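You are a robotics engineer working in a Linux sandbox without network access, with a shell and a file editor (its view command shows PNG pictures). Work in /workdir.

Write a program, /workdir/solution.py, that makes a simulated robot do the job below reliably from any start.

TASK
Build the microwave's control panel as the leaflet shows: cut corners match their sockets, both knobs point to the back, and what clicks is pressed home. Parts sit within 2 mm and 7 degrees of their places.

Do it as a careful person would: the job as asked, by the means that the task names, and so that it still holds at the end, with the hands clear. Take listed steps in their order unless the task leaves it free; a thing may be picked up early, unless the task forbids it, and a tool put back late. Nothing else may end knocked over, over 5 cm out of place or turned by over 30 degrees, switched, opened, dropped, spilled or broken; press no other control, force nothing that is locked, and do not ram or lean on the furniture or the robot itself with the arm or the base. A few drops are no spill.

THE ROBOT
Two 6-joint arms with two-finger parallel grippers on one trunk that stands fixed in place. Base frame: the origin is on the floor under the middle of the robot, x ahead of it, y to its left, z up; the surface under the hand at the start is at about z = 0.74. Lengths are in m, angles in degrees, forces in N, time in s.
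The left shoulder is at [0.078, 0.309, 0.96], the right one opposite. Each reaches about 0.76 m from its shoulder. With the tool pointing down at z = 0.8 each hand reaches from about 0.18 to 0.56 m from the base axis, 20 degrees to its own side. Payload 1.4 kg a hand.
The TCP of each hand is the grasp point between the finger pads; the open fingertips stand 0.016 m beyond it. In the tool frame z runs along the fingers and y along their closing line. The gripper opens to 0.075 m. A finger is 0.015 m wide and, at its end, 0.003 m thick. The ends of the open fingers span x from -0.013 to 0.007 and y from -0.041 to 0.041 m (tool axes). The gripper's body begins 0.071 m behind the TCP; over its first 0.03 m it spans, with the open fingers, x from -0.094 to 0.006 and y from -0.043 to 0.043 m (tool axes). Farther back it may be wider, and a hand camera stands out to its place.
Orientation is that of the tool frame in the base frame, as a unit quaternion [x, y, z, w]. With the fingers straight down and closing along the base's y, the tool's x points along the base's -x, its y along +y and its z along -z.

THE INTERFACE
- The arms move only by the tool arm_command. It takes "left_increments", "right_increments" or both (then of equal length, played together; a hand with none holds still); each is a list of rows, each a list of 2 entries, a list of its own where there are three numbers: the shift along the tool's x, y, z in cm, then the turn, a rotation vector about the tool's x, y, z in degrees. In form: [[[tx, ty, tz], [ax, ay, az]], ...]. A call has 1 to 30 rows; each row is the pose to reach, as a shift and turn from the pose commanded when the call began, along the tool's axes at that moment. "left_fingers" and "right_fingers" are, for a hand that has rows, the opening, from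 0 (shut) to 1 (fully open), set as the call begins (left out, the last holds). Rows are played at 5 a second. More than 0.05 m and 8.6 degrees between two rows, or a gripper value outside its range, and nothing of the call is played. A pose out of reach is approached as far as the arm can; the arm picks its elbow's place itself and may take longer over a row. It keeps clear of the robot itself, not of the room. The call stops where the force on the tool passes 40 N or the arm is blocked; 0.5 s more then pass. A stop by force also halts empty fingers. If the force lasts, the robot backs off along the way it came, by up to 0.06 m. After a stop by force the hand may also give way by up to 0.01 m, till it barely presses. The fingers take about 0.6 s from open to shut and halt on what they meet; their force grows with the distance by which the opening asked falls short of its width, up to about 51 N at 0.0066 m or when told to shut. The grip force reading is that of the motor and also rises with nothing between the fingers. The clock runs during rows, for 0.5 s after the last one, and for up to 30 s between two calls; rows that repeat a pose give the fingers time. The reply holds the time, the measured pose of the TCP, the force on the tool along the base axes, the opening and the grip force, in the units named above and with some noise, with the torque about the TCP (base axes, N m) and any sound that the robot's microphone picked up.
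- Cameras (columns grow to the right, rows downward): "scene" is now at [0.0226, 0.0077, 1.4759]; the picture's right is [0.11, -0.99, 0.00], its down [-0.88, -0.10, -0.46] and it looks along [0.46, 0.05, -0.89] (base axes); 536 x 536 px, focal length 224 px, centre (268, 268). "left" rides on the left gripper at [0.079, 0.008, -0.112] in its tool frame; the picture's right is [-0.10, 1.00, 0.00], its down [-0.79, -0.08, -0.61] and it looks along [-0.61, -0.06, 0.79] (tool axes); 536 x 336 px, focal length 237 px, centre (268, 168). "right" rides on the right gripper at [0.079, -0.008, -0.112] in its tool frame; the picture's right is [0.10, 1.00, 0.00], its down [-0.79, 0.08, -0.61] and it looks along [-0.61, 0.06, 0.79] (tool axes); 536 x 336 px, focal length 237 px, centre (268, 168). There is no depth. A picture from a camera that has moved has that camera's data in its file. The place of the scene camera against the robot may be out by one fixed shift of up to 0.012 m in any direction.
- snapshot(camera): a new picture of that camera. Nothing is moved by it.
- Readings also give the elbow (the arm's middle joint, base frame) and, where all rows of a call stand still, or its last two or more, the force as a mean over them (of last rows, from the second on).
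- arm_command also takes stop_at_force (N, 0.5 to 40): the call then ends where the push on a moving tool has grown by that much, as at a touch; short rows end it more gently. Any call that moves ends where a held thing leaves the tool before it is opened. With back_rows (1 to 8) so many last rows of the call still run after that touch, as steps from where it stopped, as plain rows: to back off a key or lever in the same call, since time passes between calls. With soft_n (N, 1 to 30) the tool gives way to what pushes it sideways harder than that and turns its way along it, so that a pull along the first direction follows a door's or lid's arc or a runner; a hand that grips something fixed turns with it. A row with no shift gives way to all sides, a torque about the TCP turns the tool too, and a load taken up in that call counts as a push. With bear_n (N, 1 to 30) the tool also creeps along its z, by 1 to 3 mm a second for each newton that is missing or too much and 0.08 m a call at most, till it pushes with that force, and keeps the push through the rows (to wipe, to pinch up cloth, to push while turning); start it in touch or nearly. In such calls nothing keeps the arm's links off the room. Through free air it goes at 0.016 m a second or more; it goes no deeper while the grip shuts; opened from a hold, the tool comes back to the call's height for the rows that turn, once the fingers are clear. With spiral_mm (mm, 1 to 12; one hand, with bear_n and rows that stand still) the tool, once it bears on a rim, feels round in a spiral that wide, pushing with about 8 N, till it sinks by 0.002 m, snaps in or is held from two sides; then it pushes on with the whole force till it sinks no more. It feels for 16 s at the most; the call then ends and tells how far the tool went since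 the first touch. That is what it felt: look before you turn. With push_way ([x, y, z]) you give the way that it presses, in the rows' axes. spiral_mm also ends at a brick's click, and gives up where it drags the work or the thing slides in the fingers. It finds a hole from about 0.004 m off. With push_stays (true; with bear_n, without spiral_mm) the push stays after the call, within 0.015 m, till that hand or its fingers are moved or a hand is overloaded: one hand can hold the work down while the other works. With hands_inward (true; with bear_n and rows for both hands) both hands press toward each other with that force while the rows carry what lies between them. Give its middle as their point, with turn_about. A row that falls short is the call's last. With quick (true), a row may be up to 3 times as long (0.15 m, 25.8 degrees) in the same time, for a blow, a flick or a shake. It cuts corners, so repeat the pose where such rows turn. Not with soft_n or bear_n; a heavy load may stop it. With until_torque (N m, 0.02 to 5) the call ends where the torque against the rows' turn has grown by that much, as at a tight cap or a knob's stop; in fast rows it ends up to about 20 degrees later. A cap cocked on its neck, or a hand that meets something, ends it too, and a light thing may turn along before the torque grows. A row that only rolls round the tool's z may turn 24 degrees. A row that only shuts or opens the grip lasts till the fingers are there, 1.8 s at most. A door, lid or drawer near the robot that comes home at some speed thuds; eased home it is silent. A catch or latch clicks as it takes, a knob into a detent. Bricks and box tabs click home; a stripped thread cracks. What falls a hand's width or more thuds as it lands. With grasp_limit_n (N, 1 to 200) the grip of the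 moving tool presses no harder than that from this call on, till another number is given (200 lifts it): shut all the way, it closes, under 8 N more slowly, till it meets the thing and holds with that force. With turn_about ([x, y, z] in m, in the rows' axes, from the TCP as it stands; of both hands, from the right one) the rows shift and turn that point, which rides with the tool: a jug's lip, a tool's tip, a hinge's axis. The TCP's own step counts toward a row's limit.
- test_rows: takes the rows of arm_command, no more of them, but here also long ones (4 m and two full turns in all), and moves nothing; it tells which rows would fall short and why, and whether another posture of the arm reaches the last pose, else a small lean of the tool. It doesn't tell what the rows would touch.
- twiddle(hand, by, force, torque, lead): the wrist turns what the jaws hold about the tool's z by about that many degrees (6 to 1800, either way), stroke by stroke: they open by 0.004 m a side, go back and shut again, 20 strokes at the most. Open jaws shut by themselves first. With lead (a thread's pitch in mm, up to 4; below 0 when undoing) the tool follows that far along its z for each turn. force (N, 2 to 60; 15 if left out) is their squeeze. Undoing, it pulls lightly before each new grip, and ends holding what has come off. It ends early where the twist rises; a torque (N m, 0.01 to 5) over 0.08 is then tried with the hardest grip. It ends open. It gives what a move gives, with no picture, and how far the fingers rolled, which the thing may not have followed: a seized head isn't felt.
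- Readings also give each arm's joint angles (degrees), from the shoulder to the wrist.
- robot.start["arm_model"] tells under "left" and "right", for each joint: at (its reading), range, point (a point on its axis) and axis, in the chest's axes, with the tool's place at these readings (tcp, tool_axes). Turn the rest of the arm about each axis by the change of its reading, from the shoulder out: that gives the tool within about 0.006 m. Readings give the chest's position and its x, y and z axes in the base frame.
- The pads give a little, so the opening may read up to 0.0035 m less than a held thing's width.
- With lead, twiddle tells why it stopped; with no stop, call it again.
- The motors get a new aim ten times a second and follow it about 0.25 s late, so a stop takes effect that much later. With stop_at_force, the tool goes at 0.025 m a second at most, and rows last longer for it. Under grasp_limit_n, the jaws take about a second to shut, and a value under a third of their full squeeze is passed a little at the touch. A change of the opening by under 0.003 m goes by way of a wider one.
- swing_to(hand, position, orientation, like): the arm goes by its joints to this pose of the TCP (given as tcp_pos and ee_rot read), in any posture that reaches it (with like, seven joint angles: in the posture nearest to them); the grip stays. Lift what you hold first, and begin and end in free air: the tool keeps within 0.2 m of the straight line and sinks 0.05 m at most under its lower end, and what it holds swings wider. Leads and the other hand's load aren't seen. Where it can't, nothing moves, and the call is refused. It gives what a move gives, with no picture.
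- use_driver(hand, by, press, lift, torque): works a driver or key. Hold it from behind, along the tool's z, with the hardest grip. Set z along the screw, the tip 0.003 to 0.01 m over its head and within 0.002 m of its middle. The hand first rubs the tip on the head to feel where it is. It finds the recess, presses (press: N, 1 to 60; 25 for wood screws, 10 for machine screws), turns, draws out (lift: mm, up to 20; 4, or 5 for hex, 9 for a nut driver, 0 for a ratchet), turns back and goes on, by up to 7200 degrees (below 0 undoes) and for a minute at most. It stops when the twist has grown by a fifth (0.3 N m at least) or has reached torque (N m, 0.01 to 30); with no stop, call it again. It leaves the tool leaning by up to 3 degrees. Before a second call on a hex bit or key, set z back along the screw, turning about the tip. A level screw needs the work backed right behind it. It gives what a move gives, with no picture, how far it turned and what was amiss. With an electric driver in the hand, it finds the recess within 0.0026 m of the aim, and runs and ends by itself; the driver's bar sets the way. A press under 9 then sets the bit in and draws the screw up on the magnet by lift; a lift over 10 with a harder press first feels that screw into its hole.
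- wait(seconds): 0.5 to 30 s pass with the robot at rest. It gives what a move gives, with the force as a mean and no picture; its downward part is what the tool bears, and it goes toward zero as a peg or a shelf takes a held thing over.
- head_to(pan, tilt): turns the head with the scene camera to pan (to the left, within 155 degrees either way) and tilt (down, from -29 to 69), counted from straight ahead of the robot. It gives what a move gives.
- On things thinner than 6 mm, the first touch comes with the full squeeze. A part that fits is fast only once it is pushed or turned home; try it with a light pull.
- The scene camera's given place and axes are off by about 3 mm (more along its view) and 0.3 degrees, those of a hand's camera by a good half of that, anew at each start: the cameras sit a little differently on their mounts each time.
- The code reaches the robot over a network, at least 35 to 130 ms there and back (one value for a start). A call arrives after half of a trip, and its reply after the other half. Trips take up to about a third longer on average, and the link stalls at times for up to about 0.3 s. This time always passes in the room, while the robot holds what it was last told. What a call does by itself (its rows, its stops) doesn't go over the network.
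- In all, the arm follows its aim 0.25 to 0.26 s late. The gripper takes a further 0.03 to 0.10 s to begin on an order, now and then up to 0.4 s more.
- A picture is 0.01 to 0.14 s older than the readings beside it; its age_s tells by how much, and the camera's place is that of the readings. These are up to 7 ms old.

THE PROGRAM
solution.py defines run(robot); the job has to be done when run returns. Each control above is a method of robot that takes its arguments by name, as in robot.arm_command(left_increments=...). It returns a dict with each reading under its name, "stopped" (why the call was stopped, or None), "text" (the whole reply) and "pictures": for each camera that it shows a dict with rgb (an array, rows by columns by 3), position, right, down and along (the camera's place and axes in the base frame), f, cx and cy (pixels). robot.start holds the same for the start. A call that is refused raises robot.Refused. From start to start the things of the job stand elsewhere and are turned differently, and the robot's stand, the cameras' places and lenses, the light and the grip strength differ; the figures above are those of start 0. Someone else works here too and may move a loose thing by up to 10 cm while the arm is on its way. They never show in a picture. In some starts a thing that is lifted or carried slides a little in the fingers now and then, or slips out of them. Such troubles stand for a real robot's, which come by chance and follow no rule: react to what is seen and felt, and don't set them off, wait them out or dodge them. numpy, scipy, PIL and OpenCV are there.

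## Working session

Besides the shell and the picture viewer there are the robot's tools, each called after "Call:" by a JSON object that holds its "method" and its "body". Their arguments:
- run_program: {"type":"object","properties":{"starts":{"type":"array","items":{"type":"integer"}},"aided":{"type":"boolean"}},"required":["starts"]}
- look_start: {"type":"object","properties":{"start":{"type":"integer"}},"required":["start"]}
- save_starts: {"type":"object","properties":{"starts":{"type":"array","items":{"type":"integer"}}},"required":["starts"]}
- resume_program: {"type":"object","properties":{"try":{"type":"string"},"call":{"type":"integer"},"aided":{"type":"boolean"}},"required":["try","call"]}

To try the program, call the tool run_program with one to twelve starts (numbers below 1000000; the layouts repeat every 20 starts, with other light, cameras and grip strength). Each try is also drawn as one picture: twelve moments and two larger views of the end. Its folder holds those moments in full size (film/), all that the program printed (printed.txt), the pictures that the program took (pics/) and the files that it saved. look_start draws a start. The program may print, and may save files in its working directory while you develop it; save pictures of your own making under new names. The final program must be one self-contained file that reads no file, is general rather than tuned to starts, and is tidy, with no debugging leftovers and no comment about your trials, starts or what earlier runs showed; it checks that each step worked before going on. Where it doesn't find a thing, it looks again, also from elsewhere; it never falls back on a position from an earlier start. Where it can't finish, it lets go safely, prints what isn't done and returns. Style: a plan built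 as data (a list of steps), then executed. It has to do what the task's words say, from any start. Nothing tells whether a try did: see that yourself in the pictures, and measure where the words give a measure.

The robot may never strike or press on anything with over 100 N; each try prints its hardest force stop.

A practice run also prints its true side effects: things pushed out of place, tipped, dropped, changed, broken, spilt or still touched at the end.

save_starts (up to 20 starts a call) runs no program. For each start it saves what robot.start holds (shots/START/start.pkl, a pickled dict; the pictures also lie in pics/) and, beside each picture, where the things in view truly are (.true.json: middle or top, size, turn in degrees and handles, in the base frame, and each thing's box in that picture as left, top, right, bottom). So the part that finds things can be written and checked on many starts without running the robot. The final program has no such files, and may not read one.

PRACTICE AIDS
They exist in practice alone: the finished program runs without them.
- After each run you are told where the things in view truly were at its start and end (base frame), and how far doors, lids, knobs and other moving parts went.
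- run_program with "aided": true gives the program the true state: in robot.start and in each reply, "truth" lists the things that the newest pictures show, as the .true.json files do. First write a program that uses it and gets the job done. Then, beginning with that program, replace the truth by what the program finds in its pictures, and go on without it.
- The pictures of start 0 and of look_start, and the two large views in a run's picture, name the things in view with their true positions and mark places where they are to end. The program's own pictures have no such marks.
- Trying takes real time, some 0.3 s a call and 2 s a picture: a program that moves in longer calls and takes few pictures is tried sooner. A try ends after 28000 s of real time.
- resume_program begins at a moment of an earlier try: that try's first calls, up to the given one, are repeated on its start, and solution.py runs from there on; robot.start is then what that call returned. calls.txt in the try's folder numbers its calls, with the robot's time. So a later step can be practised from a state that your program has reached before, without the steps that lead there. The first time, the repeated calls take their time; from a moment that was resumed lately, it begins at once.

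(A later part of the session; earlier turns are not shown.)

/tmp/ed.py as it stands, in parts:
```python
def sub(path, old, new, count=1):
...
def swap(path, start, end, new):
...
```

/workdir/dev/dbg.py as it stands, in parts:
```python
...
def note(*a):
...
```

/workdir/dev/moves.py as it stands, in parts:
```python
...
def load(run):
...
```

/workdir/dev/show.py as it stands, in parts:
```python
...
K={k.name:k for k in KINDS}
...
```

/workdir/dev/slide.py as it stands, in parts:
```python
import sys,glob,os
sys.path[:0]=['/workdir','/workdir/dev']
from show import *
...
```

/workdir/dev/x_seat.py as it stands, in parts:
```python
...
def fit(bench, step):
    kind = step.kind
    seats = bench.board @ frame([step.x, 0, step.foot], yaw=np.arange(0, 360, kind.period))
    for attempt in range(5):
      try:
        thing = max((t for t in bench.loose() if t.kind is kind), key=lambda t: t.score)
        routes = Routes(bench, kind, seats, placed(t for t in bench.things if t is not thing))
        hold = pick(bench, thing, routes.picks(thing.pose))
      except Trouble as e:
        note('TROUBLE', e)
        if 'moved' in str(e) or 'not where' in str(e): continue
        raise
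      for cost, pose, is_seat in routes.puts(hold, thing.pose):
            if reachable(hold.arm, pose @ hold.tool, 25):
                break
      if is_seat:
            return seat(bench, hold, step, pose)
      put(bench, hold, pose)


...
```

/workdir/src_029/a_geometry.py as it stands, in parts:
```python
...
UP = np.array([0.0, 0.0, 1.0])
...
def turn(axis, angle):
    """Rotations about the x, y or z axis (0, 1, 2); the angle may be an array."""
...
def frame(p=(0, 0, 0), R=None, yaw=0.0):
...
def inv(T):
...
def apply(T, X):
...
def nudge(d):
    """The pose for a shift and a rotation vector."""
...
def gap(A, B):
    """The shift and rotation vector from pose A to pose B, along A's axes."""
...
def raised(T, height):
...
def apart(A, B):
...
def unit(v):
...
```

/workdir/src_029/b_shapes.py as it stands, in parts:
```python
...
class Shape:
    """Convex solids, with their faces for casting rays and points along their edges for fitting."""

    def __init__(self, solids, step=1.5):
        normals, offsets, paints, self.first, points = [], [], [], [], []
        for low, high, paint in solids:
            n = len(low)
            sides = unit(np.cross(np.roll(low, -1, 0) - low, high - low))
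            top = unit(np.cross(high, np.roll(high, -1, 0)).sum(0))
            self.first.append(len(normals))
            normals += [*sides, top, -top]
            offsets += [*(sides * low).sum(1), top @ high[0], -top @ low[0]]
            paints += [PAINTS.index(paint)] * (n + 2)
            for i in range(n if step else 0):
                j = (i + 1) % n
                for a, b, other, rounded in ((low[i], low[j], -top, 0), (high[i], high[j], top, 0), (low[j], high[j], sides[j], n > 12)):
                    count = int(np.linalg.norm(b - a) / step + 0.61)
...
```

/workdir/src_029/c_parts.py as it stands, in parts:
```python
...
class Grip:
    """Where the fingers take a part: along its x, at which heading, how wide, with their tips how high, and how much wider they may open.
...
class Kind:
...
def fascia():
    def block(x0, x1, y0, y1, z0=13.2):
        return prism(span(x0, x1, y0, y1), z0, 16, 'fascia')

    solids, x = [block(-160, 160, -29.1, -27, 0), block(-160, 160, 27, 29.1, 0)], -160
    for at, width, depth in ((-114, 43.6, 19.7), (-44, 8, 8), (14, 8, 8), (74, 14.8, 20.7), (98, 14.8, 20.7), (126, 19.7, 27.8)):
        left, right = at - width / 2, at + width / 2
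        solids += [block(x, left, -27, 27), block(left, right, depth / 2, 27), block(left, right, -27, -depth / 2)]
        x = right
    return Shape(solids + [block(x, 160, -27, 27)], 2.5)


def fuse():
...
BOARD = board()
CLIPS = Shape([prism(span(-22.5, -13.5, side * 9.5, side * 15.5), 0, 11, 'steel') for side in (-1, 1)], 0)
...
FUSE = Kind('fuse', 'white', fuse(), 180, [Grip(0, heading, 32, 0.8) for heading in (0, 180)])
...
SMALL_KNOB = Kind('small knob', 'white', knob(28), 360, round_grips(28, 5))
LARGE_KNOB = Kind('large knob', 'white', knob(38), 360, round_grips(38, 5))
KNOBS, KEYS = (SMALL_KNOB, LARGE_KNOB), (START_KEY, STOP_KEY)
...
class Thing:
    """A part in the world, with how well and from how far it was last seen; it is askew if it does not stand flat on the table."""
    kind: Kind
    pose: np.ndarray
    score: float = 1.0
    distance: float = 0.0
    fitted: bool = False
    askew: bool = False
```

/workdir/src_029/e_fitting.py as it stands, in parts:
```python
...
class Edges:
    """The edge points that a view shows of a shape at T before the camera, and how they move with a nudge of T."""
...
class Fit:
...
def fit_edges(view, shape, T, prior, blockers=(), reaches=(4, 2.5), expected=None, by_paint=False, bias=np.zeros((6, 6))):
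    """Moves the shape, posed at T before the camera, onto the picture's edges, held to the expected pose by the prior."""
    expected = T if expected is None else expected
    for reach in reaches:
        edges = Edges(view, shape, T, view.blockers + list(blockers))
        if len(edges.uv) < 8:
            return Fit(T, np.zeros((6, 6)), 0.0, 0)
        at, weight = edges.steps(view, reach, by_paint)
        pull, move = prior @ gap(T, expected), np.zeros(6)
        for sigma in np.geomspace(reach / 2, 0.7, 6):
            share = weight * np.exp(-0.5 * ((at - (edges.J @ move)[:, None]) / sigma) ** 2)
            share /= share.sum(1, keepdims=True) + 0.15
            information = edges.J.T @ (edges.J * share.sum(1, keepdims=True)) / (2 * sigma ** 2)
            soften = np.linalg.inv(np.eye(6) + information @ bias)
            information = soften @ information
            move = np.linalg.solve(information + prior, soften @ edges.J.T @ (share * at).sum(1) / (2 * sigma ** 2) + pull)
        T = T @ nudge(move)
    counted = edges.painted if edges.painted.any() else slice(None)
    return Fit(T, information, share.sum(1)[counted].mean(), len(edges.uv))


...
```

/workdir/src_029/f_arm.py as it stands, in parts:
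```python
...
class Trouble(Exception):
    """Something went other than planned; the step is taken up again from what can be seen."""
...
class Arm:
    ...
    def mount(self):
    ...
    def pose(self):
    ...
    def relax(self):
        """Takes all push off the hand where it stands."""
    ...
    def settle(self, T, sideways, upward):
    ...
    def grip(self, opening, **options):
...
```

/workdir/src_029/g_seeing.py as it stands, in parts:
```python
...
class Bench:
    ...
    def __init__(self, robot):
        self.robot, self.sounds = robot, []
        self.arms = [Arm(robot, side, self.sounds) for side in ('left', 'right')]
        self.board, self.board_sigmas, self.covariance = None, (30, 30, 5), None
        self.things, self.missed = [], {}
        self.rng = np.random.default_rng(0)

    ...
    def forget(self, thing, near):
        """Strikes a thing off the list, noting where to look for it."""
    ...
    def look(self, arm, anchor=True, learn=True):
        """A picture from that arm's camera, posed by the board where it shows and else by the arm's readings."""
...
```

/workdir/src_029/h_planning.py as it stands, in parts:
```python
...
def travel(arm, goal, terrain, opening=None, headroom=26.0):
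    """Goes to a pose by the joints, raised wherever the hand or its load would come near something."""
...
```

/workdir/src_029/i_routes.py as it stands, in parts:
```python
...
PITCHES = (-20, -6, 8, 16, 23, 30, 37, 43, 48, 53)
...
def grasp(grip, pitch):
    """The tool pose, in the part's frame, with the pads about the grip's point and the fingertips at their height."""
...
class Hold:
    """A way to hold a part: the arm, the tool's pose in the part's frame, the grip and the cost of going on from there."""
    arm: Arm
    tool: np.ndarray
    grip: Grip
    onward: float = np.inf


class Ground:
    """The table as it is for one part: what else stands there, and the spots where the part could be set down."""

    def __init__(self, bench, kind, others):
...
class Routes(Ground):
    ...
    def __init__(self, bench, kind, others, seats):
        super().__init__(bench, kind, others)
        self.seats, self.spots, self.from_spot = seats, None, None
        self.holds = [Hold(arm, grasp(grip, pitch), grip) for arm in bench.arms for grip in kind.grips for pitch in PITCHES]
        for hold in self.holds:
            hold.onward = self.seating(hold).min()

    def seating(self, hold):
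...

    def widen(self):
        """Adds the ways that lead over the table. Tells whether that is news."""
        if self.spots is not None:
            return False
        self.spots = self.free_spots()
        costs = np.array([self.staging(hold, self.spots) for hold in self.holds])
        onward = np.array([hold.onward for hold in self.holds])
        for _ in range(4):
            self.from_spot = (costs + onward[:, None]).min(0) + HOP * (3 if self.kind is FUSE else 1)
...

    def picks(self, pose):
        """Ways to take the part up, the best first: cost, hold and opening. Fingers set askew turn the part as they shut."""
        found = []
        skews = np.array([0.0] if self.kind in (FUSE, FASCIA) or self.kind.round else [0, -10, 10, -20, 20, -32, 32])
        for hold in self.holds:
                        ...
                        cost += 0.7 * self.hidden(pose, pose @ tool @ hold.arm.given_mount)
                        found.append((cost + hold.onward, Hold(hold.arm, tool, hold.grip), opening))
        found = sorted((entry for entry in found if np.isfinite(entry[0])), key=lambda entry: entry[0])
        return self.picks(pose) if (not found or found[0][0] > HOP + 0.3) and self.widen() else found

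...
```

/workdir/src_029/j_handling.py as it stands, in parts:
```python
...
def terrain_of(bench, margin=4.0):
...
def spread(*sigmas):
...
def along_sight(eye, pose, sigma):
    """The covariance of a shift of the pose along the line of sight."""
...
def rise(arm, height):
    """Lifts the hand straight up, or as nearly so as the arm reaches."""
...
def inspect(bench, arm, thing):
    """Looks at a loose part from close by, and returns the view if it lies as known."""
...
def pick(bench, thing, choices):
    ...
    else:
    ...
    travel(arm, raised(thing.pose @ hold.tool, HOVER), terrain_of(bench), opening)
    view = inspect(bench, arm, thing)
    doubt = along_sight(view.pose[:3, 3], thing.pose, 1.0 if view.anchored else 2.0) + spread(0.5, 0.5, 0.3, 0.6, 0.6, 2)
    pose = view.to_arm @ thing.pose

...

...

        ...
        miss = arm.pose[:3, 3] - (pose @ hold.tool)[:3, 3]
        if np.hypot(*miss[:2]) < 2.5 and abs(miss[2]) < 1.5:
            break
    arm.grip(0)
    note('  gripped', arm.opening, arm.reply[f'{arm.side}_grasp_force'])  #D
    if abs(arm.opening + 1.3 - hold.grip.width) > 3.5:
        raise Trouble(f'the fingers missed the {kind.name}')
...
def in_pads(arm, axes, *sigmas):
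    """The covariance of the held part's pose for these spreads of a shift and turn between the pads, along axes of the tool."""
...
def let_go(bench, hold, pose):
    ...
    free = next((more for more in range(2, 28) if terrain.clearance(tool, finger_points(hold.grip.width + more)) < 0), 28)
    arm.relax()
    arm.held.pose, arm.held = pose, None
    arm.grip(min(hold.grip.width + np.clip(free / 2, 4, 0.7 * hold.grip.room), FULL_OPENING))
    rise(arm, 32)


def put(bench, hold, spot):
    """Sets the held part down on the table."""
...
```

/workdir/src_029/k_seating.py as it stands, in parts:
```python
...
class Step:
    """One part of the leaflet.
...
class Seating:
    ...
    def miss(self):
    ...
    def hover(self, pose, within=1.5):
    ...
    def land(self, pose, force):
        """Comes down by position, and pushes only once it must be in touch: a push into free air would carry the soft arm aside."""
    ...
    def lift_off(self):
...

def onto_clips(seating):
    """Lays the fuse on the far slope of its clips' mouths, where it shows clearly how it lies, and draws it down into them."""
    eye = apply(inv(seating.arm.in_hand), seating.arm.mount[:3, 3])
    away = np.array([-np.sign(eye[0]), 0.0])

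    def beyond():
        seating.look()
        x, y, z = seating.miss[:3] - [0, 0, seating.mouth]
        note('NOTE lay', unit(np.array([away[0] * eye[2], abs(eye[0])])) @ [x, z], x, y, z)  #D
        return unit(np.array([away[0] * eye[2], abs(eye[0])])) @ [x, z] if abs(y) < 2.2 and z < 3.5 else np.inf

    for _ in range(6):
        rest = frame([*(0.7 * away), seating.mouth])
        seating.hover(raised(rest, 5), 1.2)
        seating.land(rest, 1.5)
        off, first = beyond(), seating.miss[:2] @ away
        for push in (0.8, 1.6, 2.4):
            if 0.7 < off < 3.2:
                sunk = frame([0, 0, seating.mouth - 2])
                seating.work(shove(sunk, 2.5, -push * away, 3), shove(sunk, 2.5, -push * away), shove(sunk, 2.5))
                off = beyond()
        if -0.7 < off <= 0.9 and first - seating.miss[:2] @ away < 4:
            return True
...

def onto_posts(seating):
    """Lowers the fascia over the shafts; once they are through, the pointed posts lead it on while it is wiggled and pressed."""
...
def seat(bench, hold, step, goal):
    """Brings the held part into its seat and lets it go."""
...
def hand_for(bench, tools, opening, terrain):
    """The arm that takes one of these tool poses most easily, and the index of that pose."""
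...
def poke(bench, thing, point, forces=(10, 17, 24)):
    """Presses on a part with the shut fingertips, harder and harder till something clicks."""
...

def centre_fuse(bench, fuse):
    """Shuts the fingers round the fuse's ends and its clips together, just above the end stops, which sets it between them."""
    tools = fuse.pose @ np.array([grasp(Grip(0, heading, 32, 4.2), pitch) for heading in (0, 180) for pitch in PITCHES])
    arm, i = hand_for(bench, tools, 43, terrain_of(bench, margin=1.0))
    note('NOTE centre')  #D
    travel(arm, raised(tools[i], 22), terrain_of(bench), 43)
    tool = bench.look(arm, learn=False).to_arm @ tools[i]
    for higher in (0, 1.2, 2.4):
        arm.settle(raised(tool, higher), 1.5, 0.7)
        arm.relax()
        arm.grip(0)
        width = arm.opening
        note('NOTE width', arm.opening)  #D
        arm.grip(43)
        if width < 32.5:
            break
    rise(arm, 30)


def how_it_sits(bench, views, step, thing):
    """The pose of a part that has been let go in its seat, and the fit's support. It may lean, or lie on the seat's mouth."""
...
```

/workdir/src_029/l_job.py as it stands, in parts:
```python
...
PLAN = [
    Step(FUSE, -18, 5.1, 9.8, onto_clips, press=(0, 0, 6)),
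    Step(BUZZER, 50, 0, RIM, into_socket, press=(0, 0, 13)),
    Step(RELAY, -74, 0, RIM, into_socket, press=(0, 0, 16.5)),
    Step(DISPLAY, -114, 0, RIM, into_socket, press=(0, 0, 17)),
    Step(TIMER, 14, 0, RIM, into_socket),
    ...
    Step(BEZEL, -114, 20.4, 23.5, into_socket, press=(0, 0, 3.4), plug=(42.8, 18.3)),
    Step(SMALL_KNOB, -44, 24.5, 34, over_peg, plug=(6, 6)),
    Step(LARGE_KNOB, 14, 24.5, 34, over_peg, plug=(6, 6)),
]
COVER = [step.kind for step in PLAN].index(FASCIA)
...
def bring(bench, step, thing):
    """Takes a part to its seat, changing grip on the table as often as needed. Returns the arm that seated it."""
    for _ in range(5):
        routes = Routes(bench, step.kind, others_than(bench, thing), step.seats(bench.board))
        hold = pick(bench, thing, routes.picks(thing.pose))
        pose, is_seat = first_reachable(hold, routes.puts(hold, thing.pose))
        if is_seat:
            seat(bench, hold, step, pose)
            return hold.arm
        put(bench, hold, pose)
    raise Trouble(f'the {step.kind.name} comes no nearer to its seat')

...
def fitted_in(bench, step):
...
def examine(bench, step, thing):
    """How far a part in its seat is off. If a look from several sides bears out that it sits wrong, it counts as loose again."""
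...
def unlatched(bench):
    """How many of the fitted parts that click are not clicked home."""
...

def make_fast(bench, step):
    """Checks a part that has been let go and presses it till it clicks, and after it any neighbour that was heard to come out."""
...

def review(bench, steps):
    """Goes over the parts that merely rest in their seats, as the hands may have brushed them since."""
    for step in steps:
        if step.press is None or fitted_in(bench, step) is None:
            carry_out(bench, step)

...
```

```bash
cd /workdir; cat > /tmp/e.py <<'EOF'
import sys; sys.path.insert(0,'/workdir/dev')
from ed import *
# fuse
swap('k_seating.py','def onto_clips(seating):','def onto_posts(seating):','''def onto_clips(seating):
    """Lays the fuse into the mouths of its clips, erring to the far side, where it shows clearly how it lies."""
    eye = apply(inv(seating.arm.in_hand), seating.arm.mount[:3, 3])
    away = -np.sign(eye[0])
    across_sight = unit(np.array([away * eye[2], abs(eye[0])]))
    aim = 0.8 * seating.goal[0, :2] + [0.5 * away, 0]
    for _ in range(8):
        seating.hover(frame([*aim, seating.mouth + 5]), 1.2)
        seating.land(frame([*aim, seating.mouth]), 1.5)
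        seating.arm.relax()
        seating.look()
        x, y, z = seating.miss[:3] - [0, 0, seating.mouth]
        beyond = across_sight @ [x, z]
        note('NOTE lay', beyond, x, y, z)  #D
        if -0.4 < beyond < 1.2 and abs(x) < 2 and abs(y) < 1.6:
            return True
        aim -= 0.35 * np.clip([away * (beyond - 0.4), y], -1.5, 1.5)
        seating.lift_off()
    return False


''')
swap('k_seating.py','def centre_fuse(bench, fuse):','def how_it_sits(','''def centre_fuse(bench, fuse):
    """Shuts the fingers round the fuse's ends and its clips together, as low as the end stops allow, which sets it between them."""
    tools = fuse.pose @ np.array([grasp(Grip(0, heading, 32, 1.9), pitch) for heading in (0, 180) for pitch in PITCHES])
    arm, i = hand_for(bench, tools, 43, terrain_of(bench, margin=1.0))
    note('NOTE centre')  #D
    travel(arm, raised(tools[i], 22), terrain_of(bench), 43)
    tool = bench.look(arm, learn=False).to_arm @ tools[i]
    for higher in (0, 1.1, 2.2, 3.3):
        arm.settle(raised(tool, higher), 1.5, 0.7)
        arm.relax()
        arm.grip(0)
        width = arm.opening
        note('NOTE width', arm.opening, arm.pose[2, 3] - tool[2, 3])  #D
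        arm.grip(43)
        if width < 32.5:
            break
    rise(arm, 30)


''')
sub('j_handling.py','''    arm.relax()
    arm.held.pose, arm.held = pose, None''','''    if arm.load.any():
        arm.relax()
    arm.held.pose, arm.held = pose, None''')
sub('l_job.py','''    Step(SMALL_KNOB, -44, 24.5, 34, over_peg, plug=(6, 6)),
    Step(LARGE_KNOB, 14, 24.5, 34, over_peg, plug=(6, 6)),''','''    Step(SMALL_KNOB, -44, 24.5, 34, over_peg, press=(0, 0, 17), plug=(6, 6)),
    Step(LARGE_KNOB, 14, 24.5, 34, over_peg, press=(0, 0, 17), plug=(6, 6)),''')
swap('l_job.py','def make_fast(bench, step):','def review(bench, steps):','''def latch_fuse(bench, step, fuse):
    """Presses the fuse in once it is seen to lie between the end stops. If nothing ever clicks, the clips are empty."""
    for _ in range(3):
        for _ in range(3):
            if abs(examine(bench, step, fuse)[1]) < 0.6:
                break
            centre_fuse(bench, fuse)
        poke(bench, fuse, step.press)
        if unlatched(bench) <= 0 and abs(examine(bench, step, fuse)[1]) < 1.5:
            return
    if unlatched(bench) > 0:
        bench.forget(fuse, fuse.pose)
    raise Trouble('the fuse does not go home')


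def make_fast(bench, step):
    """Checks a part that has been let go and presses it till it clicks, and after it any neighbour that was heard to come out."""
    thing = fitted_in(bench, step)
    if thing.kind is FUSE:
        latch_fuse(bench, step, thing)
    elif step.press is None or thing.kind in KNOBS:
        examine(bench, step, thing)
    covered = fitted_in(bench, PLAN[COVER]) is not None
    for other in sorted(PLAN[COVER:] if covered else PLAN, key=lambda other: abs(other.x - step.x)):
        if unlatched(bench) > 0 and other.press is not None and fitted_in(bench, other) is not None:
            examine(bench, other, fitted_in(bench, other))
            poke(bench, fitted_in(bench, other), other.press)
    if unlatched(bench) > 0:
        note('NOTE UNLATCHED')  #D
        bench.sounds += ['snap'] * unlatched(bench)


''')
sub('l_job.py','''        if step.press is None or fitted_in(bench, step) is None:
            carry_out''','''        if step.press is None or step.kind in KNOBS or fitted_in(bench, step) is None:
            carry_out''')
# fascia
sub('b_shapes.py','''    """Convex solids, with their faces for casting rays and points along their edges for fitting."""

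    def __init__(self, solids, step=1.5):
''','''    """Convex solids, with their faces for casting rays and points along their edges for fitting.

    The long edges of a slender shape fit even where it is shifted along its x.
    """

    def __init__(self, solids, step=1.5, slender=False):
        self.slender = slender
''')
sub('c_parts.py','return Shape(solids + [block(x, 160, -27, 27)], 2.5)','return Shape(solids + [block(x, 160, -27, 27)], 2.5, slender=True)')
sub('e_fitting.py','''    return Fit(T, information, share.sum(1)[counted].mean(), len(edges.uv))''','''    support = share.sum(1)[counted].mean()
    crosswise = edges.painted & (np.abs(shape.tangents[edges.index, 1]) > 0.5)
    if shape.slender and crosswise.sum() > 10:
        support = min(support, share.sum(1)[crosswise].mean() + 0.15)
    return Fit(T, information, support, len(edges.uv))''')
# pick
sub('j_handling.py','''        if np.hypot(*miss[:2]) < 2.5 and abs(miss[2]) < 1.5:
            break
''','''        if np.hypot(*miss[:2]) < 2.5 and abs(miss[2]) < 1.5:
            break
    if miss[2] > 4:
        raise Trouble(f'the fingers do not get down beside the {kind.name}')
''')
# setbacks
sub('g_seeing.py','self.things, self.missed = [], {}','self.things, self.missed, self.setbacks = [], {}, []')
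sub('i_routes.py','''        self.seats, self.spots, self.from_spot = seats, None, None
''','''        self.seats, self.spots, self.from_spot, self.setbacks = seats, None, None, bench.setbacks
''')
sub('i_routes.py','''    def widen(self):''','''    def distrust(self, hold):
        """The price for holds like those that went wrong before."""
        return sum(0.4 + 0.4 * (abs(other.tool[2, 0] - hold.tool[2, 0]) < 0.07)
                   for other in self.setbacks if other.arm is hold.arm and other.grip is hold.grip)

    def widen(self):''')
sub('i_routes.py','''found.append((cost + hold.onward, Hold''','''found.append((cost + hold.onward + self.distrust(hold), Hold''')
sub('j_handling.py','''    view = inspect(bench, arm, thing)
''','''    view = inspect(bench, arm, thing)
    bench.setbacks.append(hold)
''')
sub('j_handling.py','''    arm.held.pose, arm.held = pose, None
''','''    arm.held.pose, arm.held = pose, None
''')
sub('l_job.py','''            seat(bench, hold, step, pose)
            return hold.arm
        put(bench, hold, pose)
''','''            return seat(bench, hold, step, pose)
        put(bench, hold, pose)
''')
sub('l_job.py','''changing grip on the table as often as needed. Returns the arm that seated it."""''','''changing grip on the table as often as needed."""''')
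EOF
python3 /tmp/e.py; sed -i 's/setbacks/tried/g' src/*.py; grep -n "tried" src/*.py; cat dev/slide.py | head -50
```

```text
src/g_seeing.py:169:        self.things, self.missed, self.tried = [], {}, []
src/i_routes.py:72:        self.seats, self.spots, self.from_spot, self.tried = seats, None, None, bench.tried
src/i_routes.py:86:                   for other in self.tried if other.arm is hold.arm and other.grip is hold.grip)
src/j_handling.py:172:    bench.tried.append(hold)
import sys,glob,os
sys.path[:0]=['/workdir','/workdir/dev']
from show import *
class A: pass
def run(v,d,in_hand,blockers):
    kind=K[d['held'][0]]; a=A(); a.in_hand=in_hand; pose=v.pose@inv(d['mount'])
    plumb=frame(R=turn(1,np.degrees(np.arctan2(-pose[2,0],-pose[2,2]))))
    doubt=in_pads(a,plumb,0.25,0.15,0.7,0.2,0.9,0.2)+spread(0,0,0,0,0,kind.round)
    best=refine(v,d['mount'],kind,in_hand,doubt,blockers,blur=2.5)
    doubt=doubt+in_pads(a,plumb,0.7,0.1,2,0.1,3,0.1); pads=frame([0,0,11])@plumb
    oth=[refine(v,d['mount'],kind,pads@nudge([0,0,drop,0,swing,0])@inv(pads)@in_hand,doubt,blockers,blur=0.6) for drop in (0,3,-3,6,10) for swing in (0,-7,7,-15,15)]
    alt=max(oth,key=lambda f:np.nan_to_num(f[2]))
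    return best,alt,pads
rng=np.random.default_rng(0); out=[]
for r in sys.argv[1:]:
    for f in sorted(glob.glob(f'/workdir/runs/{r}/v*.pkl')):
        n=int(f[-7:-4]); v,d=load(r,n)
        if not d['held'] or d['held'][0]=='fascia' or n>170: continue
        ih=d['held'][1]; part=v.pose@inv(d['mount'])@ih
        bl=[(BOARD,inv(v.pose)@d['board'])]+[(K[k].shape,inv(v.pose)@T) for k,T,ft in d['things'] if ft and apart(T,part)<70 and apart(T,part)>8]
        if part[2,3]<22 and apart(part,d['board'])<170 and abs((inv(d['board'])@part)[1,3])<10: tag='seat'
        else: tag='air'
        b,a,pads=run(v,d,ih,bl)
        g=gap(b[0],a[0]); out.append((r[-2:],n,d['held'][0][:8],tag,b[2],a[2],np.abs(g/[1,1,1,3,3,3]).max()))
        if out[-1][-1]>1.2 and a[2]>b[2]+0.04: print(*out[-1][:4],np.round(out[-1][4:],2),np.round(g))
o=np.array([x[4:] for x in out]); print(len(o),np.nanpercentile(o[:,0],[0,2,10,50]))
```

```bash
cd /workdir; cat > /tmp/e.py <<'EOF'
import sys; sys.path.insert(0,'/workdir/dev')
from ed import *
sub('g_seeing.py','self.things, self.missed, self.tried = [], {}, []','self.things, self.missed = [], {}')
sub('i_routes.py','self.seats, self.spots, self.from_spot, self.tried = seats, None, None, bench.tried','self.seats, self.spots, self.from_spot = seats, None, None')
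swap('i_routes.py','    def distrust(self, hold):','    def widen(self):','')
sub('i_routes.py','''    def picks(self, pose):
        """Ways to take the part up, the best first: cost, hold and opening. Fingers set askew turn the part as they shut."""
        found = []
''','''    def picks(self, thing):
        """Ways to take the part up, the best first: cost, hold and opening. Fingers set askew turn the part as they shut."""
        found, pose = [], thing.pose
''')
sub('i_routes.py','self.distrust(hold)','sum(hold.likeness(other) for other in thing.tried)')
sub('i_routes.py','return self.picks(pose) if','return self.picks(thing) if')
sub('i_routes.py','''    onward: float = np.inf

''','''    onward: float = np.inf

    def likeness(self, other):
        return (other.arm is self.arm and other.grip is self.grip) * (0.4 + 0.4 * (abs(other.tool[2, 0] - self.tool[2, 0]) < 0.07))

''')
sub('j_handling.py','bench.tried.append(hold)','thing.tried += (hold,)')
sub('l_job.py','routes.picks(thing.pose)','routes.picks(thing)')
sub('c_parts.py','''    """A part in the world, with how well and from how far it was last seen; it is askew if it does not stand flat on the table."""''','''    """A part in the world, with how well and from how far it was last seen, and the holds that were tried on it.

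    It is askew if it does not stand flat on the table.
    """''')
sub('c_parts.py','''    askew: bool = False
''','''    askew: bool = False
    tried: tuple = ()
''')
EOF
python3 /tmp/e.py; ./build.sh dev/x_full.py; cat dev/show.py; grep -h "NOTE slid\|shifted in\|slipped" runs/02[6-9]_start*/log.txt | wc -l; grep "NOTE slid\|shifted in\|slipped" runs/02[8-9]_start*/log.txt | cut -c6-150
```

```text
"""show.py RUN scale crop v1 v2 ... : views with model overlays. crop = 'all' or 'tip' or y0,y1,x0,x1 ; suffix r on view = raw"""
import sys,pickle
sys.path[:0]=['/workdir','/workdir/dev']
from solution import *
from mont import mont
K={k.name:k for k in KINDS}
def load(run,n):
    d=pickle.load(open(f'/workdir/runs/{run}/v{int(n):03d}.pkl','rb'))
    rgb=cv2.imdecode(d['png'],1); hand=inv(d['mount'])
    v=View(dict(rgb=rgb,f=d['f'],cx=268,cy=168),d['pose'],[(fingers(d['opening']),hand),(palm(d['opening']),hand)])
    v.anchored=d['anchored']; v.to_arm=np.eye(4)
    return v,d
def draw(v,items,sc,crop=(0,336,0,536),label=''):
    y0,y1,x0,x1=crop
    im=cv2.resize(np.ascontiguousarray(v.rgb[y0:y1,x0:x1,::-1].astype('u1')),None,fx=sc,fy=sc,interpolation=cv2.INTER_CUBIC)
    for shape,T,col in items:
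        e=Edges(v,shape,inv(v.pose)@T,v.blockers)
        for p in (e.uv+0.5-[x0,y0])*sc: cv2.circle(im,(int(p[0]),int(p[1])),0 if sc<3 else 1,col,-1)
    im=np.ascontiguousarray(im[::-1,::-1]); cv2.putText(im,label,(3,14),0,0.5,(0,255,255),1)
    return im
if __name__=='__main__':
    run,sc,crop=sys.argv[1],float(sys.argv[2]),sys.argv[3]
    crop={'all':(0,336,0,536),'tip':(70,220,160,376),'wide':(40,260,100,436)}.get(crop) or tuple(map(int,crop.split(',')))
    ims=[]
    for n in sys.argv[4:]:
        v,d=load(run,n.rstrip('r'))
        items=[]
        if not n.endswith('r'):
            items=[(BOARD,d['board'],(255,255,0))]+[(K[k].shape,T,(255,0,255)) for k,T,f in d['things'] if not (d['held'] and d['held'][0]==k)]
            if d['held']: items.append((K[d['held'][0]].shape,v.pose@inv(d['mount'])@d['held'][1],(0,255,255)))
        ims.append(draw(v,items,sc,crop,n))
    mont(ims,max(1,min(len(ims),int(1600//ims[0].shape[1]))))
33
028_start0/log.txt:c150 v46 NOTE slid [-1.00 -0.00 1.00 0.00 0.00 0.00] 0.85
028_start3/log.txt:c718 v189 NOTE slid [-0.00 -0.00 -1.00 0.00 0.00 -0.00] 0.77
028_start3/log.txt:c759 v197 NOTE slid [0.00 0.00 2.00 0.00 -0.00 0.00] 0.45
028_start3/log.txt:c765 v198 NOTE slid [0.00 0.00 1.00 0.00 -0.00 0.00] 0.41
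028_start3/log.txt:c765 v198 TROUBLE the fascia has shifted in the fingers
028_start3/log.txt:c770 v199 NOTE slid [0.00 -0.00 1.00 -0.00 -0.00 -0.00] 0.44
028_start6/log.txt:c569 v162 NOTE slid [0.00 -0.00 1.00 -0.00 -0.00 -0.00] 0.74
028_start6/log.txt:c575 v163 NOTE slid [0.00 0.00 2.00 0.00 -0.00 0.00] 0.59
028_start6/log.txt:c577 v164 NOTE slid [0.00 0.00 2.00 0.00 -0.00 0.00] 0.44
028_start6/log.txt:c583 v165 NOTE slid [0.00 -0.00 1.00 -0.00 -0.00 -0.00] 0.44
028_start6/log.txt:c584 v166 NOTE slid [0.00 -0.00 1.00 -0.00 -0.00 0.00] 0.39
028_start6/log.txt:c584 v166 TROUBLE the fascia has shifted in the fingers
029_start10/log.txt:c599 v163 NOTE slid [-0.00 -1.00 1.00 -1.00 0.00 0.00] 0.76
029_start11/log.txt:c320 v87 NOTE slid [-2.00 -0.00 1.00 0.00 0.00 0.00] 0.75
029_start2/log.txt:c578 v158 NOTE slid [0.00 0.00 1.00 -0.00 -0.00 0.00] 0.82
029_start4/log.txt:c686 v182 NOTE slid [-0.00 0.00 -7.00 0.00 0.00 -0.00] 0.82
029_start4/log.txt:c709 v188 NOTE slid [-0.00 -1.00 1.00 -0.00 0.00 0.00] 0.80
029_start4/log.txt:c752 v199 NOTE slid [0.00 -0.00 -0.00 -0.00 -0.00 5.00] 0.75
029_start5/log.txt:c231 v64 NOTE slid [-0.00 -1.00 -1.00 -1.00 0.00 -0.00] 0.85
029_start5/log.txt:c483 v131 NOTE slid [8.00 0.00 -7.00 -0.00 -25.00 -0.00] 0.83
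029_start5/log.txt:c490 v132 NOTE slid [3.00 0.00 0.00 0.00 -7.00 -0.00] 0.52
029_start5/log.txt:c539 v146 NOTE slid [-8.00 -0.00 3.00 0.00 27.00 0.00] 0.82
029_start8/log.txt:c145 v44 NOTE slid [1.00 0.00 1.00 0.00 -0.00 -0.00] 0.78
029_start8/log.txt:c649 v178 NOTE slid [-0.00 0.00 -1.00 -0.00 1.00 -0.00] 0.63
029_start8/log.txt:c703 v192 NOTE slid [0.00 -0.00 0.00 -0.00 -0.00 -6.00] 0.82
```

```bash
cd /workdir; grep "slipped\|stopped" runs/0[12][0-9]_start*/log.txt | cut -c6-200 | head -30; ls runs/029_start0 | grep -v "^v\|^ck"; cat runs/029_start0/printed.txt | tail -5
```

```text
011_start0/log.txt:c70 v31 test {'stopped': None, 'text': 'every row is in reach', 'every row is in reach': '', 'truth': [{'name': 'power selector', 'centre': [0.571, 0.163, 0.758], 'size': [0.03
011_start0/log.txt:c70 v31 test {'stopped': None, 'text': "left hand would fall short: row 1, 2 (row 1: the arm would meet the robot's body; short by 0.079 m and 17.0 degrees; no clear posture re
011_start0/log.txt:c128 v31 test {'stopped': None, 'text': 'every row is in reach', 'every row is in reach': '', 'truth': [{'name': 'power selector', 'centre': [0.571, 0.163, 0.758], 'size': [0.0
011_start0/log.txt:c128 v31 test {'stopped': None, 'text': "right hand would fall short: row 1, 2 (row 1: the arm would meet the robot's body; short by 0.073 m and 32.0 degrees; no clear posture 
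016_start0/log.txt:c140 v55 TEXT [stopped in row 3 (left hand): it sank and bears again, or is held from two sides; the commanded pose is now the measured one]
017_start0/log.txt:c140 v55   press 14 3 [-0.39 0.58 -6.76] [clock: 235.9 the left tool went since the first touch: [0.0, 0.0001, 0.0] stopped in row 3 (left hand): it sank and bears again, or is
017_start0/log.txt:c146 v58   press 14 3 [-0.49 0.12 2.68] [clock: 248.1 the left tool went since the first touch: [-0.0003, -0.0001, 0.0002] stopped in row 3 (left hand): it sank and bears again
022_start0/log.txt:c94 v37 TEXT [stopped in row 10 (left hand): the held thing left the tool; the commanded pose is now the measured one]
024_start1/log.txt:c618 v196 TEXT [heard: snap stops so far: 1, the hardest at 40 N stopped in row 11 (left hand): the force on the tool passed its limit at 40 N (the readings are from after the 
024_start1/log.txt:c618 v196 TROUBLE the left arm was stopped: stopped in row 11 (left hand): the force on the tool passed its limit at 40 N (the readings are from after the stop); the commanded 
024_start2/log.txt:c300 v95 TROUBLE the left arm was stopped: out of reach
024_start3/log.txt:c364 v110 TEXT [stops so far: 1, the hardest at 40 N stopped in row 9 (right hand): the force on the tool passed its limit at 40 N (the readings are from after the stop); the c
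024_start3/log.txt:c364 v110 TROUBLE the right arm was stopped: stopped in row 9 (right hand): the force on the tool passed its limit at 40 N (the readings are from after the stop); the commanded
024_start5/log.txt:c190 v60 TROUBLE the left arm was stopped: out of reach
024_start5/log.txt:    raise Trouble(f"the {self.side} arm was stopped: {reply['stopped'] or 'out of reach'}")
024_start5/log.txt:<run_path>.Trouble: the left arm was stopped: out of reach
027_start1/log.txt:c448 v129 TEXT [stopped in row 1 (right hand): the force on the tool passed its limit at 40 N (the readings are from after the stop); the commanded pose is now the measured one
027_start1/log.txt:c448 v129 TROUBLE the right arm was stopped: stopped in row 1 (right hand): the force on the tool passed its limit at 40 N (the readings are from after the stop); the commanded
029_start0/log.txt:c288 v79 TEXT [stopped in row 5 (left hand): the held thing left the tool; the commanded pose is now the measured one]
029_start0/log.txt:c288 v79 TROUBLE the left arm was stopped: stopped in row 5 (left hand): the held thing left the tool; the commanded pose is now the measured one
calls.txt
film
film.png
log.txt
moves.pk
pics
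printed.txt
solution.py
CRASH Trouble('the fascia could not be fitted')
11 done; cpu 84 real 1377
```

```bash
cd /workdir; sed -n '/^c66[0-9] /,/^c712 /p' runs/029_start4/log.txt | grep -v "settle\|anchor " | cut -c1-170 | head -60; python3 dev/show.py 029_start4 2.4 tip 180 181 182 183 184 185
```

```text
c660 v174   in hand [0.39 -0.35 -0.53 -0.00 -0.24 -0.01] 0.79 opening 32.90
c662 v175   in hand [0.03 -0.21 0.11 0.00 0.02 0.02] 0.83 opening 32.90
c663 v175 PUT [530.00 -320.00] -150.00
c666 v176   in hand [0.00 -0.02 -0.02 0.03 0.00 0.02] 0.81 opening 32.90
c667 v176   down [-3.22 0.67 0.42 -0.02 0.34 -0.14]
c671 v176 PICK fascia [533.12 -318.97] -150.14 right cost 0.01 width 58 opening 75.00 pitch 16.00 heading 29.86
c674 v177   recognise fascia [-1.34 -2.13 -0.02 -0.00 0.22 -0.02] 0.86 [0.09 0.61 0.08]
c674 v177   inspect [533.23 -316.45 -0.02] -150.15 0.86 [[fascia [515.00 -325.00 748.00] [740.00 756.00] -151.00 0]]
c676 v178   track [-0.66 -0.08 -0.07 -0.15 0.06 -0.02] 0.87 z 0.75 tool [-4.33 -0.70 -13.33 -0.27 0.45 -0.14]
c678 v179   track [0.18 0.28 -0.27 -0.10 0.06 0.09] 0.86 z 0.48 tool [-0.03 -0.33 0.78 0.05 0.51 0.15]
c679 v179   gripped 57.40 49.80
c680 v180   in hand [-0.23 0.21 -0.02 -0.03 0.06 0.16] 0.86 opening 57.40
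c682 v181   in hand [-0.03 0.00 -0.06 -0.05 0.01 0.01] 0.85 opening 57.40
c683 v181 SEAT -89.03 pitch 15.51 heading 90.83 leeway 23.63 tip 4.11
c686 v182   in hand [-0.03 0.01 -7.03 0.05 0.15 -0.05] 0.82 opening 57.40
c686 v182 NOTE slid [-0.00 0.00 -7.00 0.00 0.00 -0.00] 0.82
c686 v182   MISS True [-2.25 -63.89 44.13 0.50 0.28 0.05] []
c688 v182  way [0 0]
c690 v183   in hand [0.03 0.01 -0.02 0.07 -0.15 -0.01] 0.84 opening 57.40
c690 v183   MISS True [-0.22 0.14 19.41 0.02 -0.02 -0.18] []
c691 v183    felt [0.00 0.00 -1.00] [-0.53 1.03 9.21 0.22 0.14 -0.03]
c692 v184   in hand [0.01 0.01 0.02 0.02 -0.07 -0.01] 0.84 opening 57.40
c692 v184   MISS True [-0.51 1.05 9.22 0.25 0.07 -0.04] []
c693 v184    felt [0.00 0.00 -2.50] [-0.57 0.26 1.44 0.12 -0.11 0.23]
c693 v184     ends [1.16 1.72]
c694 v184 TEXT [heard: snap]
c694 v184    felt [0.00 0.00 -2.00] [-0.26 1.38 0.34 0.30 -0.08 0.14]
c697 v184 CHECKPOINT
c698 v184 PICK bezel [598.79 -374.80] 123.34 right cost 0.17 width 52 opening 72.00 pitch 30.00 heading 33.33
c701 v185   recognise bezel [4.29 -6.78 0.42 -0.04 0.03 -0.74] 0.79 [0.13]
c701 v185   inspect [602.09 -367.50 0.10] 122.59 0.79 [[ bezel [583.00 -377.00 746.00] [740.00 751.00] 121.00 0]]
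c703 v186   track [0.80 0.27 -0.18 0.06 0.05 -0.29] 0.81 z 0.94 tool [-4.06 -1.11 -10.01 -0.74 0.52 0.01]
c707 v187   track [-0.06 -0.14 0.29 -0.02 0.03 -0.12] 0.81 z 1.24 tool [-1.08 -0.56 0.06 -0.35 0.33 0.28]
c708 v187   gripped 50.50 49.90
c709 v188   in hand [-0.23 -1.34 1.22 -0.37 0.17 0.16] 0.80 opening 50.50
c709 v188 NOTE slid [-0.00 -1.00 1.00 -0.00 0.00 0.00] 0.80
c711 v189   in hand [-0.05 0.04 0.12 0.11 0.08 -0.09] 0.82 opening 50.50
c712 v189 SEAT 90.97 pitch 29.58 heading 0.76 leeway 20.19 tip 5.39
```

View /tmp/z.png

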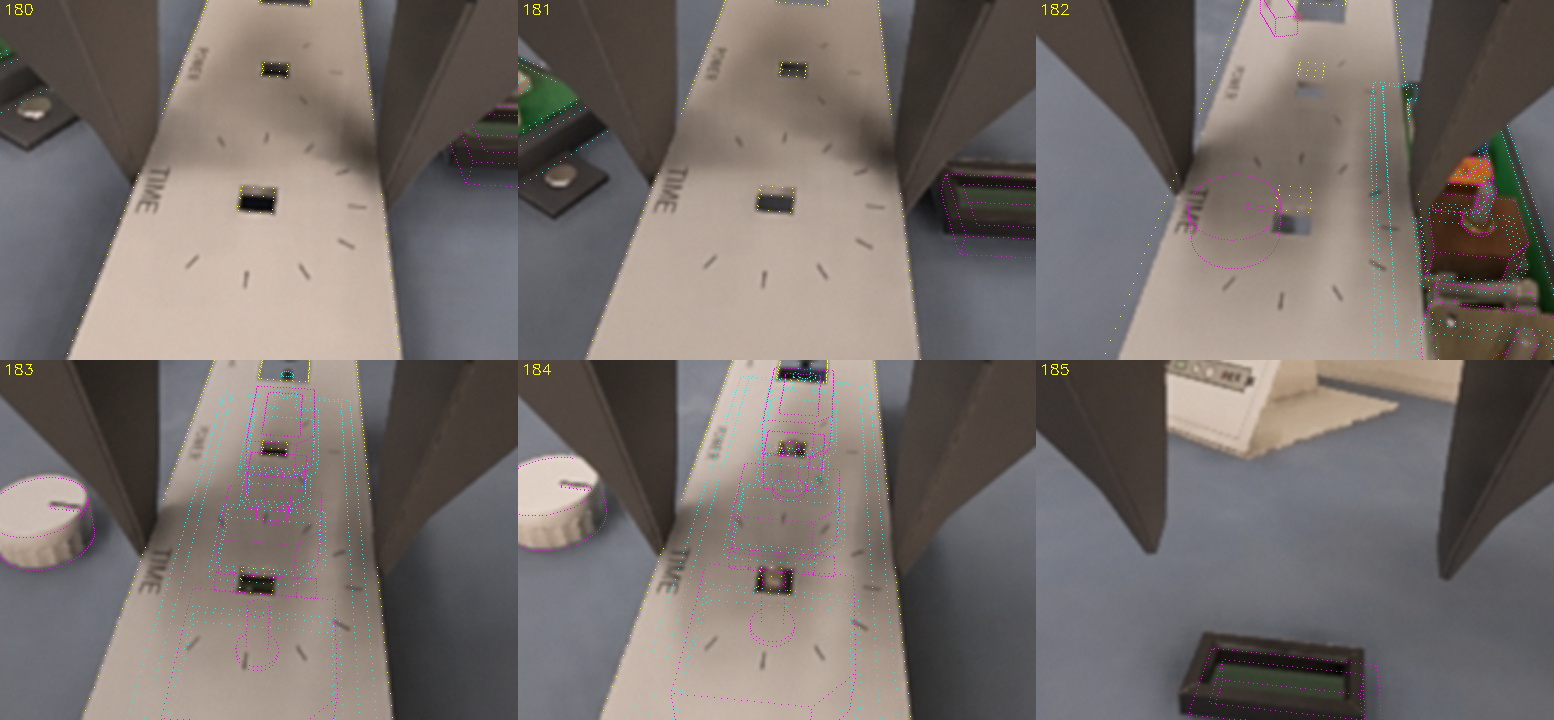

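```bash
cd /workdir; cat > dev/slide2.py <<'EOF'
import sys,glob,os
sys.path[:0]=['/workdir','/workdir/dev']
from show import *
class A: pass
def refine2(view, camera, kind, pose, doubt, blockers=(), blur=0.6):
    T = inv(camera) @ pose
    size_bias = along_sight(camera[:3, 3], pose, blur * T[2, 3] ** 2 / (view.focus * kind.size[:2].mean()))
    prior = np.linalg.inv(doubt)
    fit = fit_edges(view, kind.shape, T, prior, blockers, bias=size_bias + spread(0.05, 0.05, 0.05, 0.5, 0.5, 0.1))
    e=Edges(view,kind.shape,fit.pose,view.blockers+list(blockers))
    return camera @ fit.pose, fit.support, fit.count, e.painted.sum()
def run(v,d,in_hand,true,blockers):
    kind=K[d['held'][0]]; a=A(); a.in_hand=in_hand; pose=v.pose@inv(d['mount'])
    plumb=frame(R=turn(1,np.degrees(np.arctan2(-pose[2,0],-pose[2,2]))))
    doubt=in_pads(a,plumb,0.35,0.15,0.7,0.2,0.9,0.2)+spread(0,0,0,0,0,kind.round)
    out=[(0,0,0)+refine2(v,d['mount'],kind,in_hand,doubt,blockers,blur=2.5)]
    doubt=doubt+in_pads(a,plumb,0.7,0.1,2,0.1,3,0.1); pads=frame([0,0,11])@plumb
    for x,drop,swing in [(0,dr,sw) for dr in (0,3,-3,6,9,12) for sw in (0,-8,8,-18,18)]+[(x,0,0) for x in (-2.5,2.5)]:
        out.append((x,drop,swing)+refine2(v,d['mount'],kind,pads@nudge([x,0,drop,0,swing,0])@inv(pads)@in_hand,doubt,blockers))
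    # move relative to prior in pad frame, error relative to truth
    return np.array([[*gap(inv(in_hand)@pads,inv(o[3])@pads)[[0,2,4]]*-1,*gap(true,o[3]),*o[4:]] for o in out])
rng=np.random.default_rng(0); out=[]
for r in sys.argv[2:]:
    files=sorted(glob.glob(f'/workdir/runs/{r}/v*.pkl')); prev=None
    for f in files:
        n=int(f[-7:-4]); v,d=load(r,n)
        if not d['held']: prev=None; continue
        first=prev is None; prev=d
        if first or rng.random()<0.45: continue
        ih=d['held'][1]; part=v.pose@inv(d['mount'])@ih
        bl=[(s,inv(v.pose)@d['board']) for s in (BOARD,CLIPS)]+[(K[k].shape,inv(v.pose)@T) for k,T,ft in d['things'] if apart(T,part)<90+K[k].size[0]/2 and not (k==d['held'][0] and apart(T,part)<12 and not ft)]
        pose=v.pose@inv(d['mount']); down=pose[:3,:3].T@-UP
        for s in (0,rng.uniform(2,9)):
            out.append((r,n,d['held'][0],s,run(v,d,frame(-s*down)@ih,ih,bl)))
pickle.dump(out,open(sys.argv[1],'wb'))
EOF
export OMP_NUM_THREADS=1; (timeout 550 python3 dev/slide2.py /tmp/sl1.pk 029_start5 029_start8 029_start10 029_start12 & timeout 550 python3 dev/slide2.py /tmp/sl2.pk 029_start0 029_start2 029_start4 029_start11; wait); ls -la /tmp/sl?.pk
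```

```text
-rw-r--r-- 1 agent agent 1122863 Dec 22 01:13 /tmp/sl1.pk
-rw-r--r-- 1 agent agent 1006762 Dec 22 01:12 /tmp/sl2.pk
```

```bash
cd /workdir; cat > dev/slide3.py <<'EOF'
import pickle,numpy as np
D=sum((pickle.load(open(f'/tmp/sl{i}.pk','rb')) for i in (1,2)),[])
D=[d for d in D if not (d[0]=='029_start5' and (130<=d[1]<=133 or 146<=d[1]<=150)) and not (d[0]=='029_start4' and d[1]==182)]
def err(a): return np.maximum(np.linalg.norm(a[:,3:6],axis=1)/2.0,np.linalg.norm(a[:,6:8],axis=1)/6)
def old(a):
    s=np.where(a[:,10]>30,a[:,9],np.nan)
    if not s[0]<0.62: return 0
    return np.argmax(np.nan_to_num(s)+0.23*(np.arange(len(a))==0))
def rule(trig,bonus,sw,base,pw,side=0):
    def f(a):
        s=a[:,9]; n=a[:,11]
        if s[0]>=trig or a[0,10]<=30: return 0
        ref=np.percentile(n,70)
        sc=base+(s-base)*np.minimum(1,n/ref)**pw-sw*np.abs(a[:,2])-side*np.abs(a[:,0])+bonus*(np.arange(len(a))==0)
        return np.argmax(np.where(a[:,10]>30,sc,-1))
    return f
def test(name,f,show=False):
    fp=[d for d in D if d[3]==0 and err(d[4])[f(d[4])]>1]; fn=[d for d in D if d[3]>0 and err(d[4])[f(d[4])]>1]
    print(name,'false',len(fp),'missed',len(fn),'of',len(D)//2)
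    if show:
        for d in fp+fn:
            a=d[4]; i=f(a); j=err(a).argmin(); print(d[0][-2:],d[1],d[2][:8],round(d[3],1),'local',np.round(a[0,9:],2),'chosen',np.round(a[i,[0,1,2,9,11]],2),'err',np.round(a[i,3:8]),'best',np.round(a[j,[9,11]],2))
if __name__=='__main__':
    test('old',old)
    for trig in (0.62,0.7,0.76):
        for bonus in (0.05,0.1,0.15,0.23):
            for sw,side in ((0,0),(0.006,0.02),(0.012,0.03)):
                test((trig,bonus,sw),rule(trig,bonus,sw,0.4,1,side))
EOF
python3 dev/slide3.py
```

```text
old false 1 missed 82 of 328
(0.62, 0.05, 0) false 1 missed 76 of 328
(0.62, 0.05, 0.006) false 1 missed 47 of 328
(0.62, 0.05, 0.012) false 1 missed 42 of 328
(0.62, 0.1, 0) false 1 missed 77 of 328
(0.62, 0.1, 0.006) false 1 missed 48 of 328
(0.62, 0.1, 0.012) false 1 missed 43 of 328
(0.62, 0.15, 0) false 1 missed 78 of 328
(0.62, 0.15, 0.006) false 1 missed 50 of 328
(0.62, 0.15, 0.012) false 1 missed 46 of 328
(0.62, 0.23, 0) false 0 missed 90 of 328
(0.62, 0.23, 0.006) false 0 missed 70 of 328
(0.62, 0.23, 0.012) false 0 missed 69 of 328
(0.7, 0.05, 0) false 11 missed 75 of 328
(0.7, 0.05, 0.006) false 6 missed 34 of 328
(0.7, 0.05, 0.012) false 6 missed 26 of 328
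(0.7, 0.1, 0) false 8 missed 74 of 328
(0.7, 0.1, 0.006) false 5 missed 38 of 328
(0.7, 0.1, 0.012) false 4 missed 31 of 328
(0.7, 0.15, 0) false 5 missed 76 of 328
(0.7, 0.15, 0.006) false 3 missed 44 of 328
(0.7, 0.15, 0.012) false 2 missed 38 of 328
(0.7, 0.23, 0) false 3 missed 91 of 328
(0.7, 0.23, 0.006) false 0 missed 69 of 328
(0.7, 0.23, 0.012) false 0 missed 68 of 328
(0.76, 0.05, 0) false 21 missed 77 of 328
(0.76, 0.05, 0.006) false 10 missed 28 of 328
(0.76, 0.05, 0.012) false 7 missed 19 of 328
(0.76, 0.1, 0) false 13 missed 73 of 328
(0.76, 0.1, 0.006) false 6 missed 34 of 328
(0.76, 0.1, 0.012) false 5 missed 28 of 328
(0.76, 0.15, 0) false 8 missed 75 of 328
(0.76, 0.15, 0.006) false 4 missed 43 of 328
(0.76, 0.15, 0.012) false 2 missed 37 of 328
(0.76, 0.23, 0) false 3 missed 91 of 328
(0.76, 0.23, 0.006) false 0 missed 69 of 328
(0.76, 0.23, 0.012) false 0 missed 68 of 328
```

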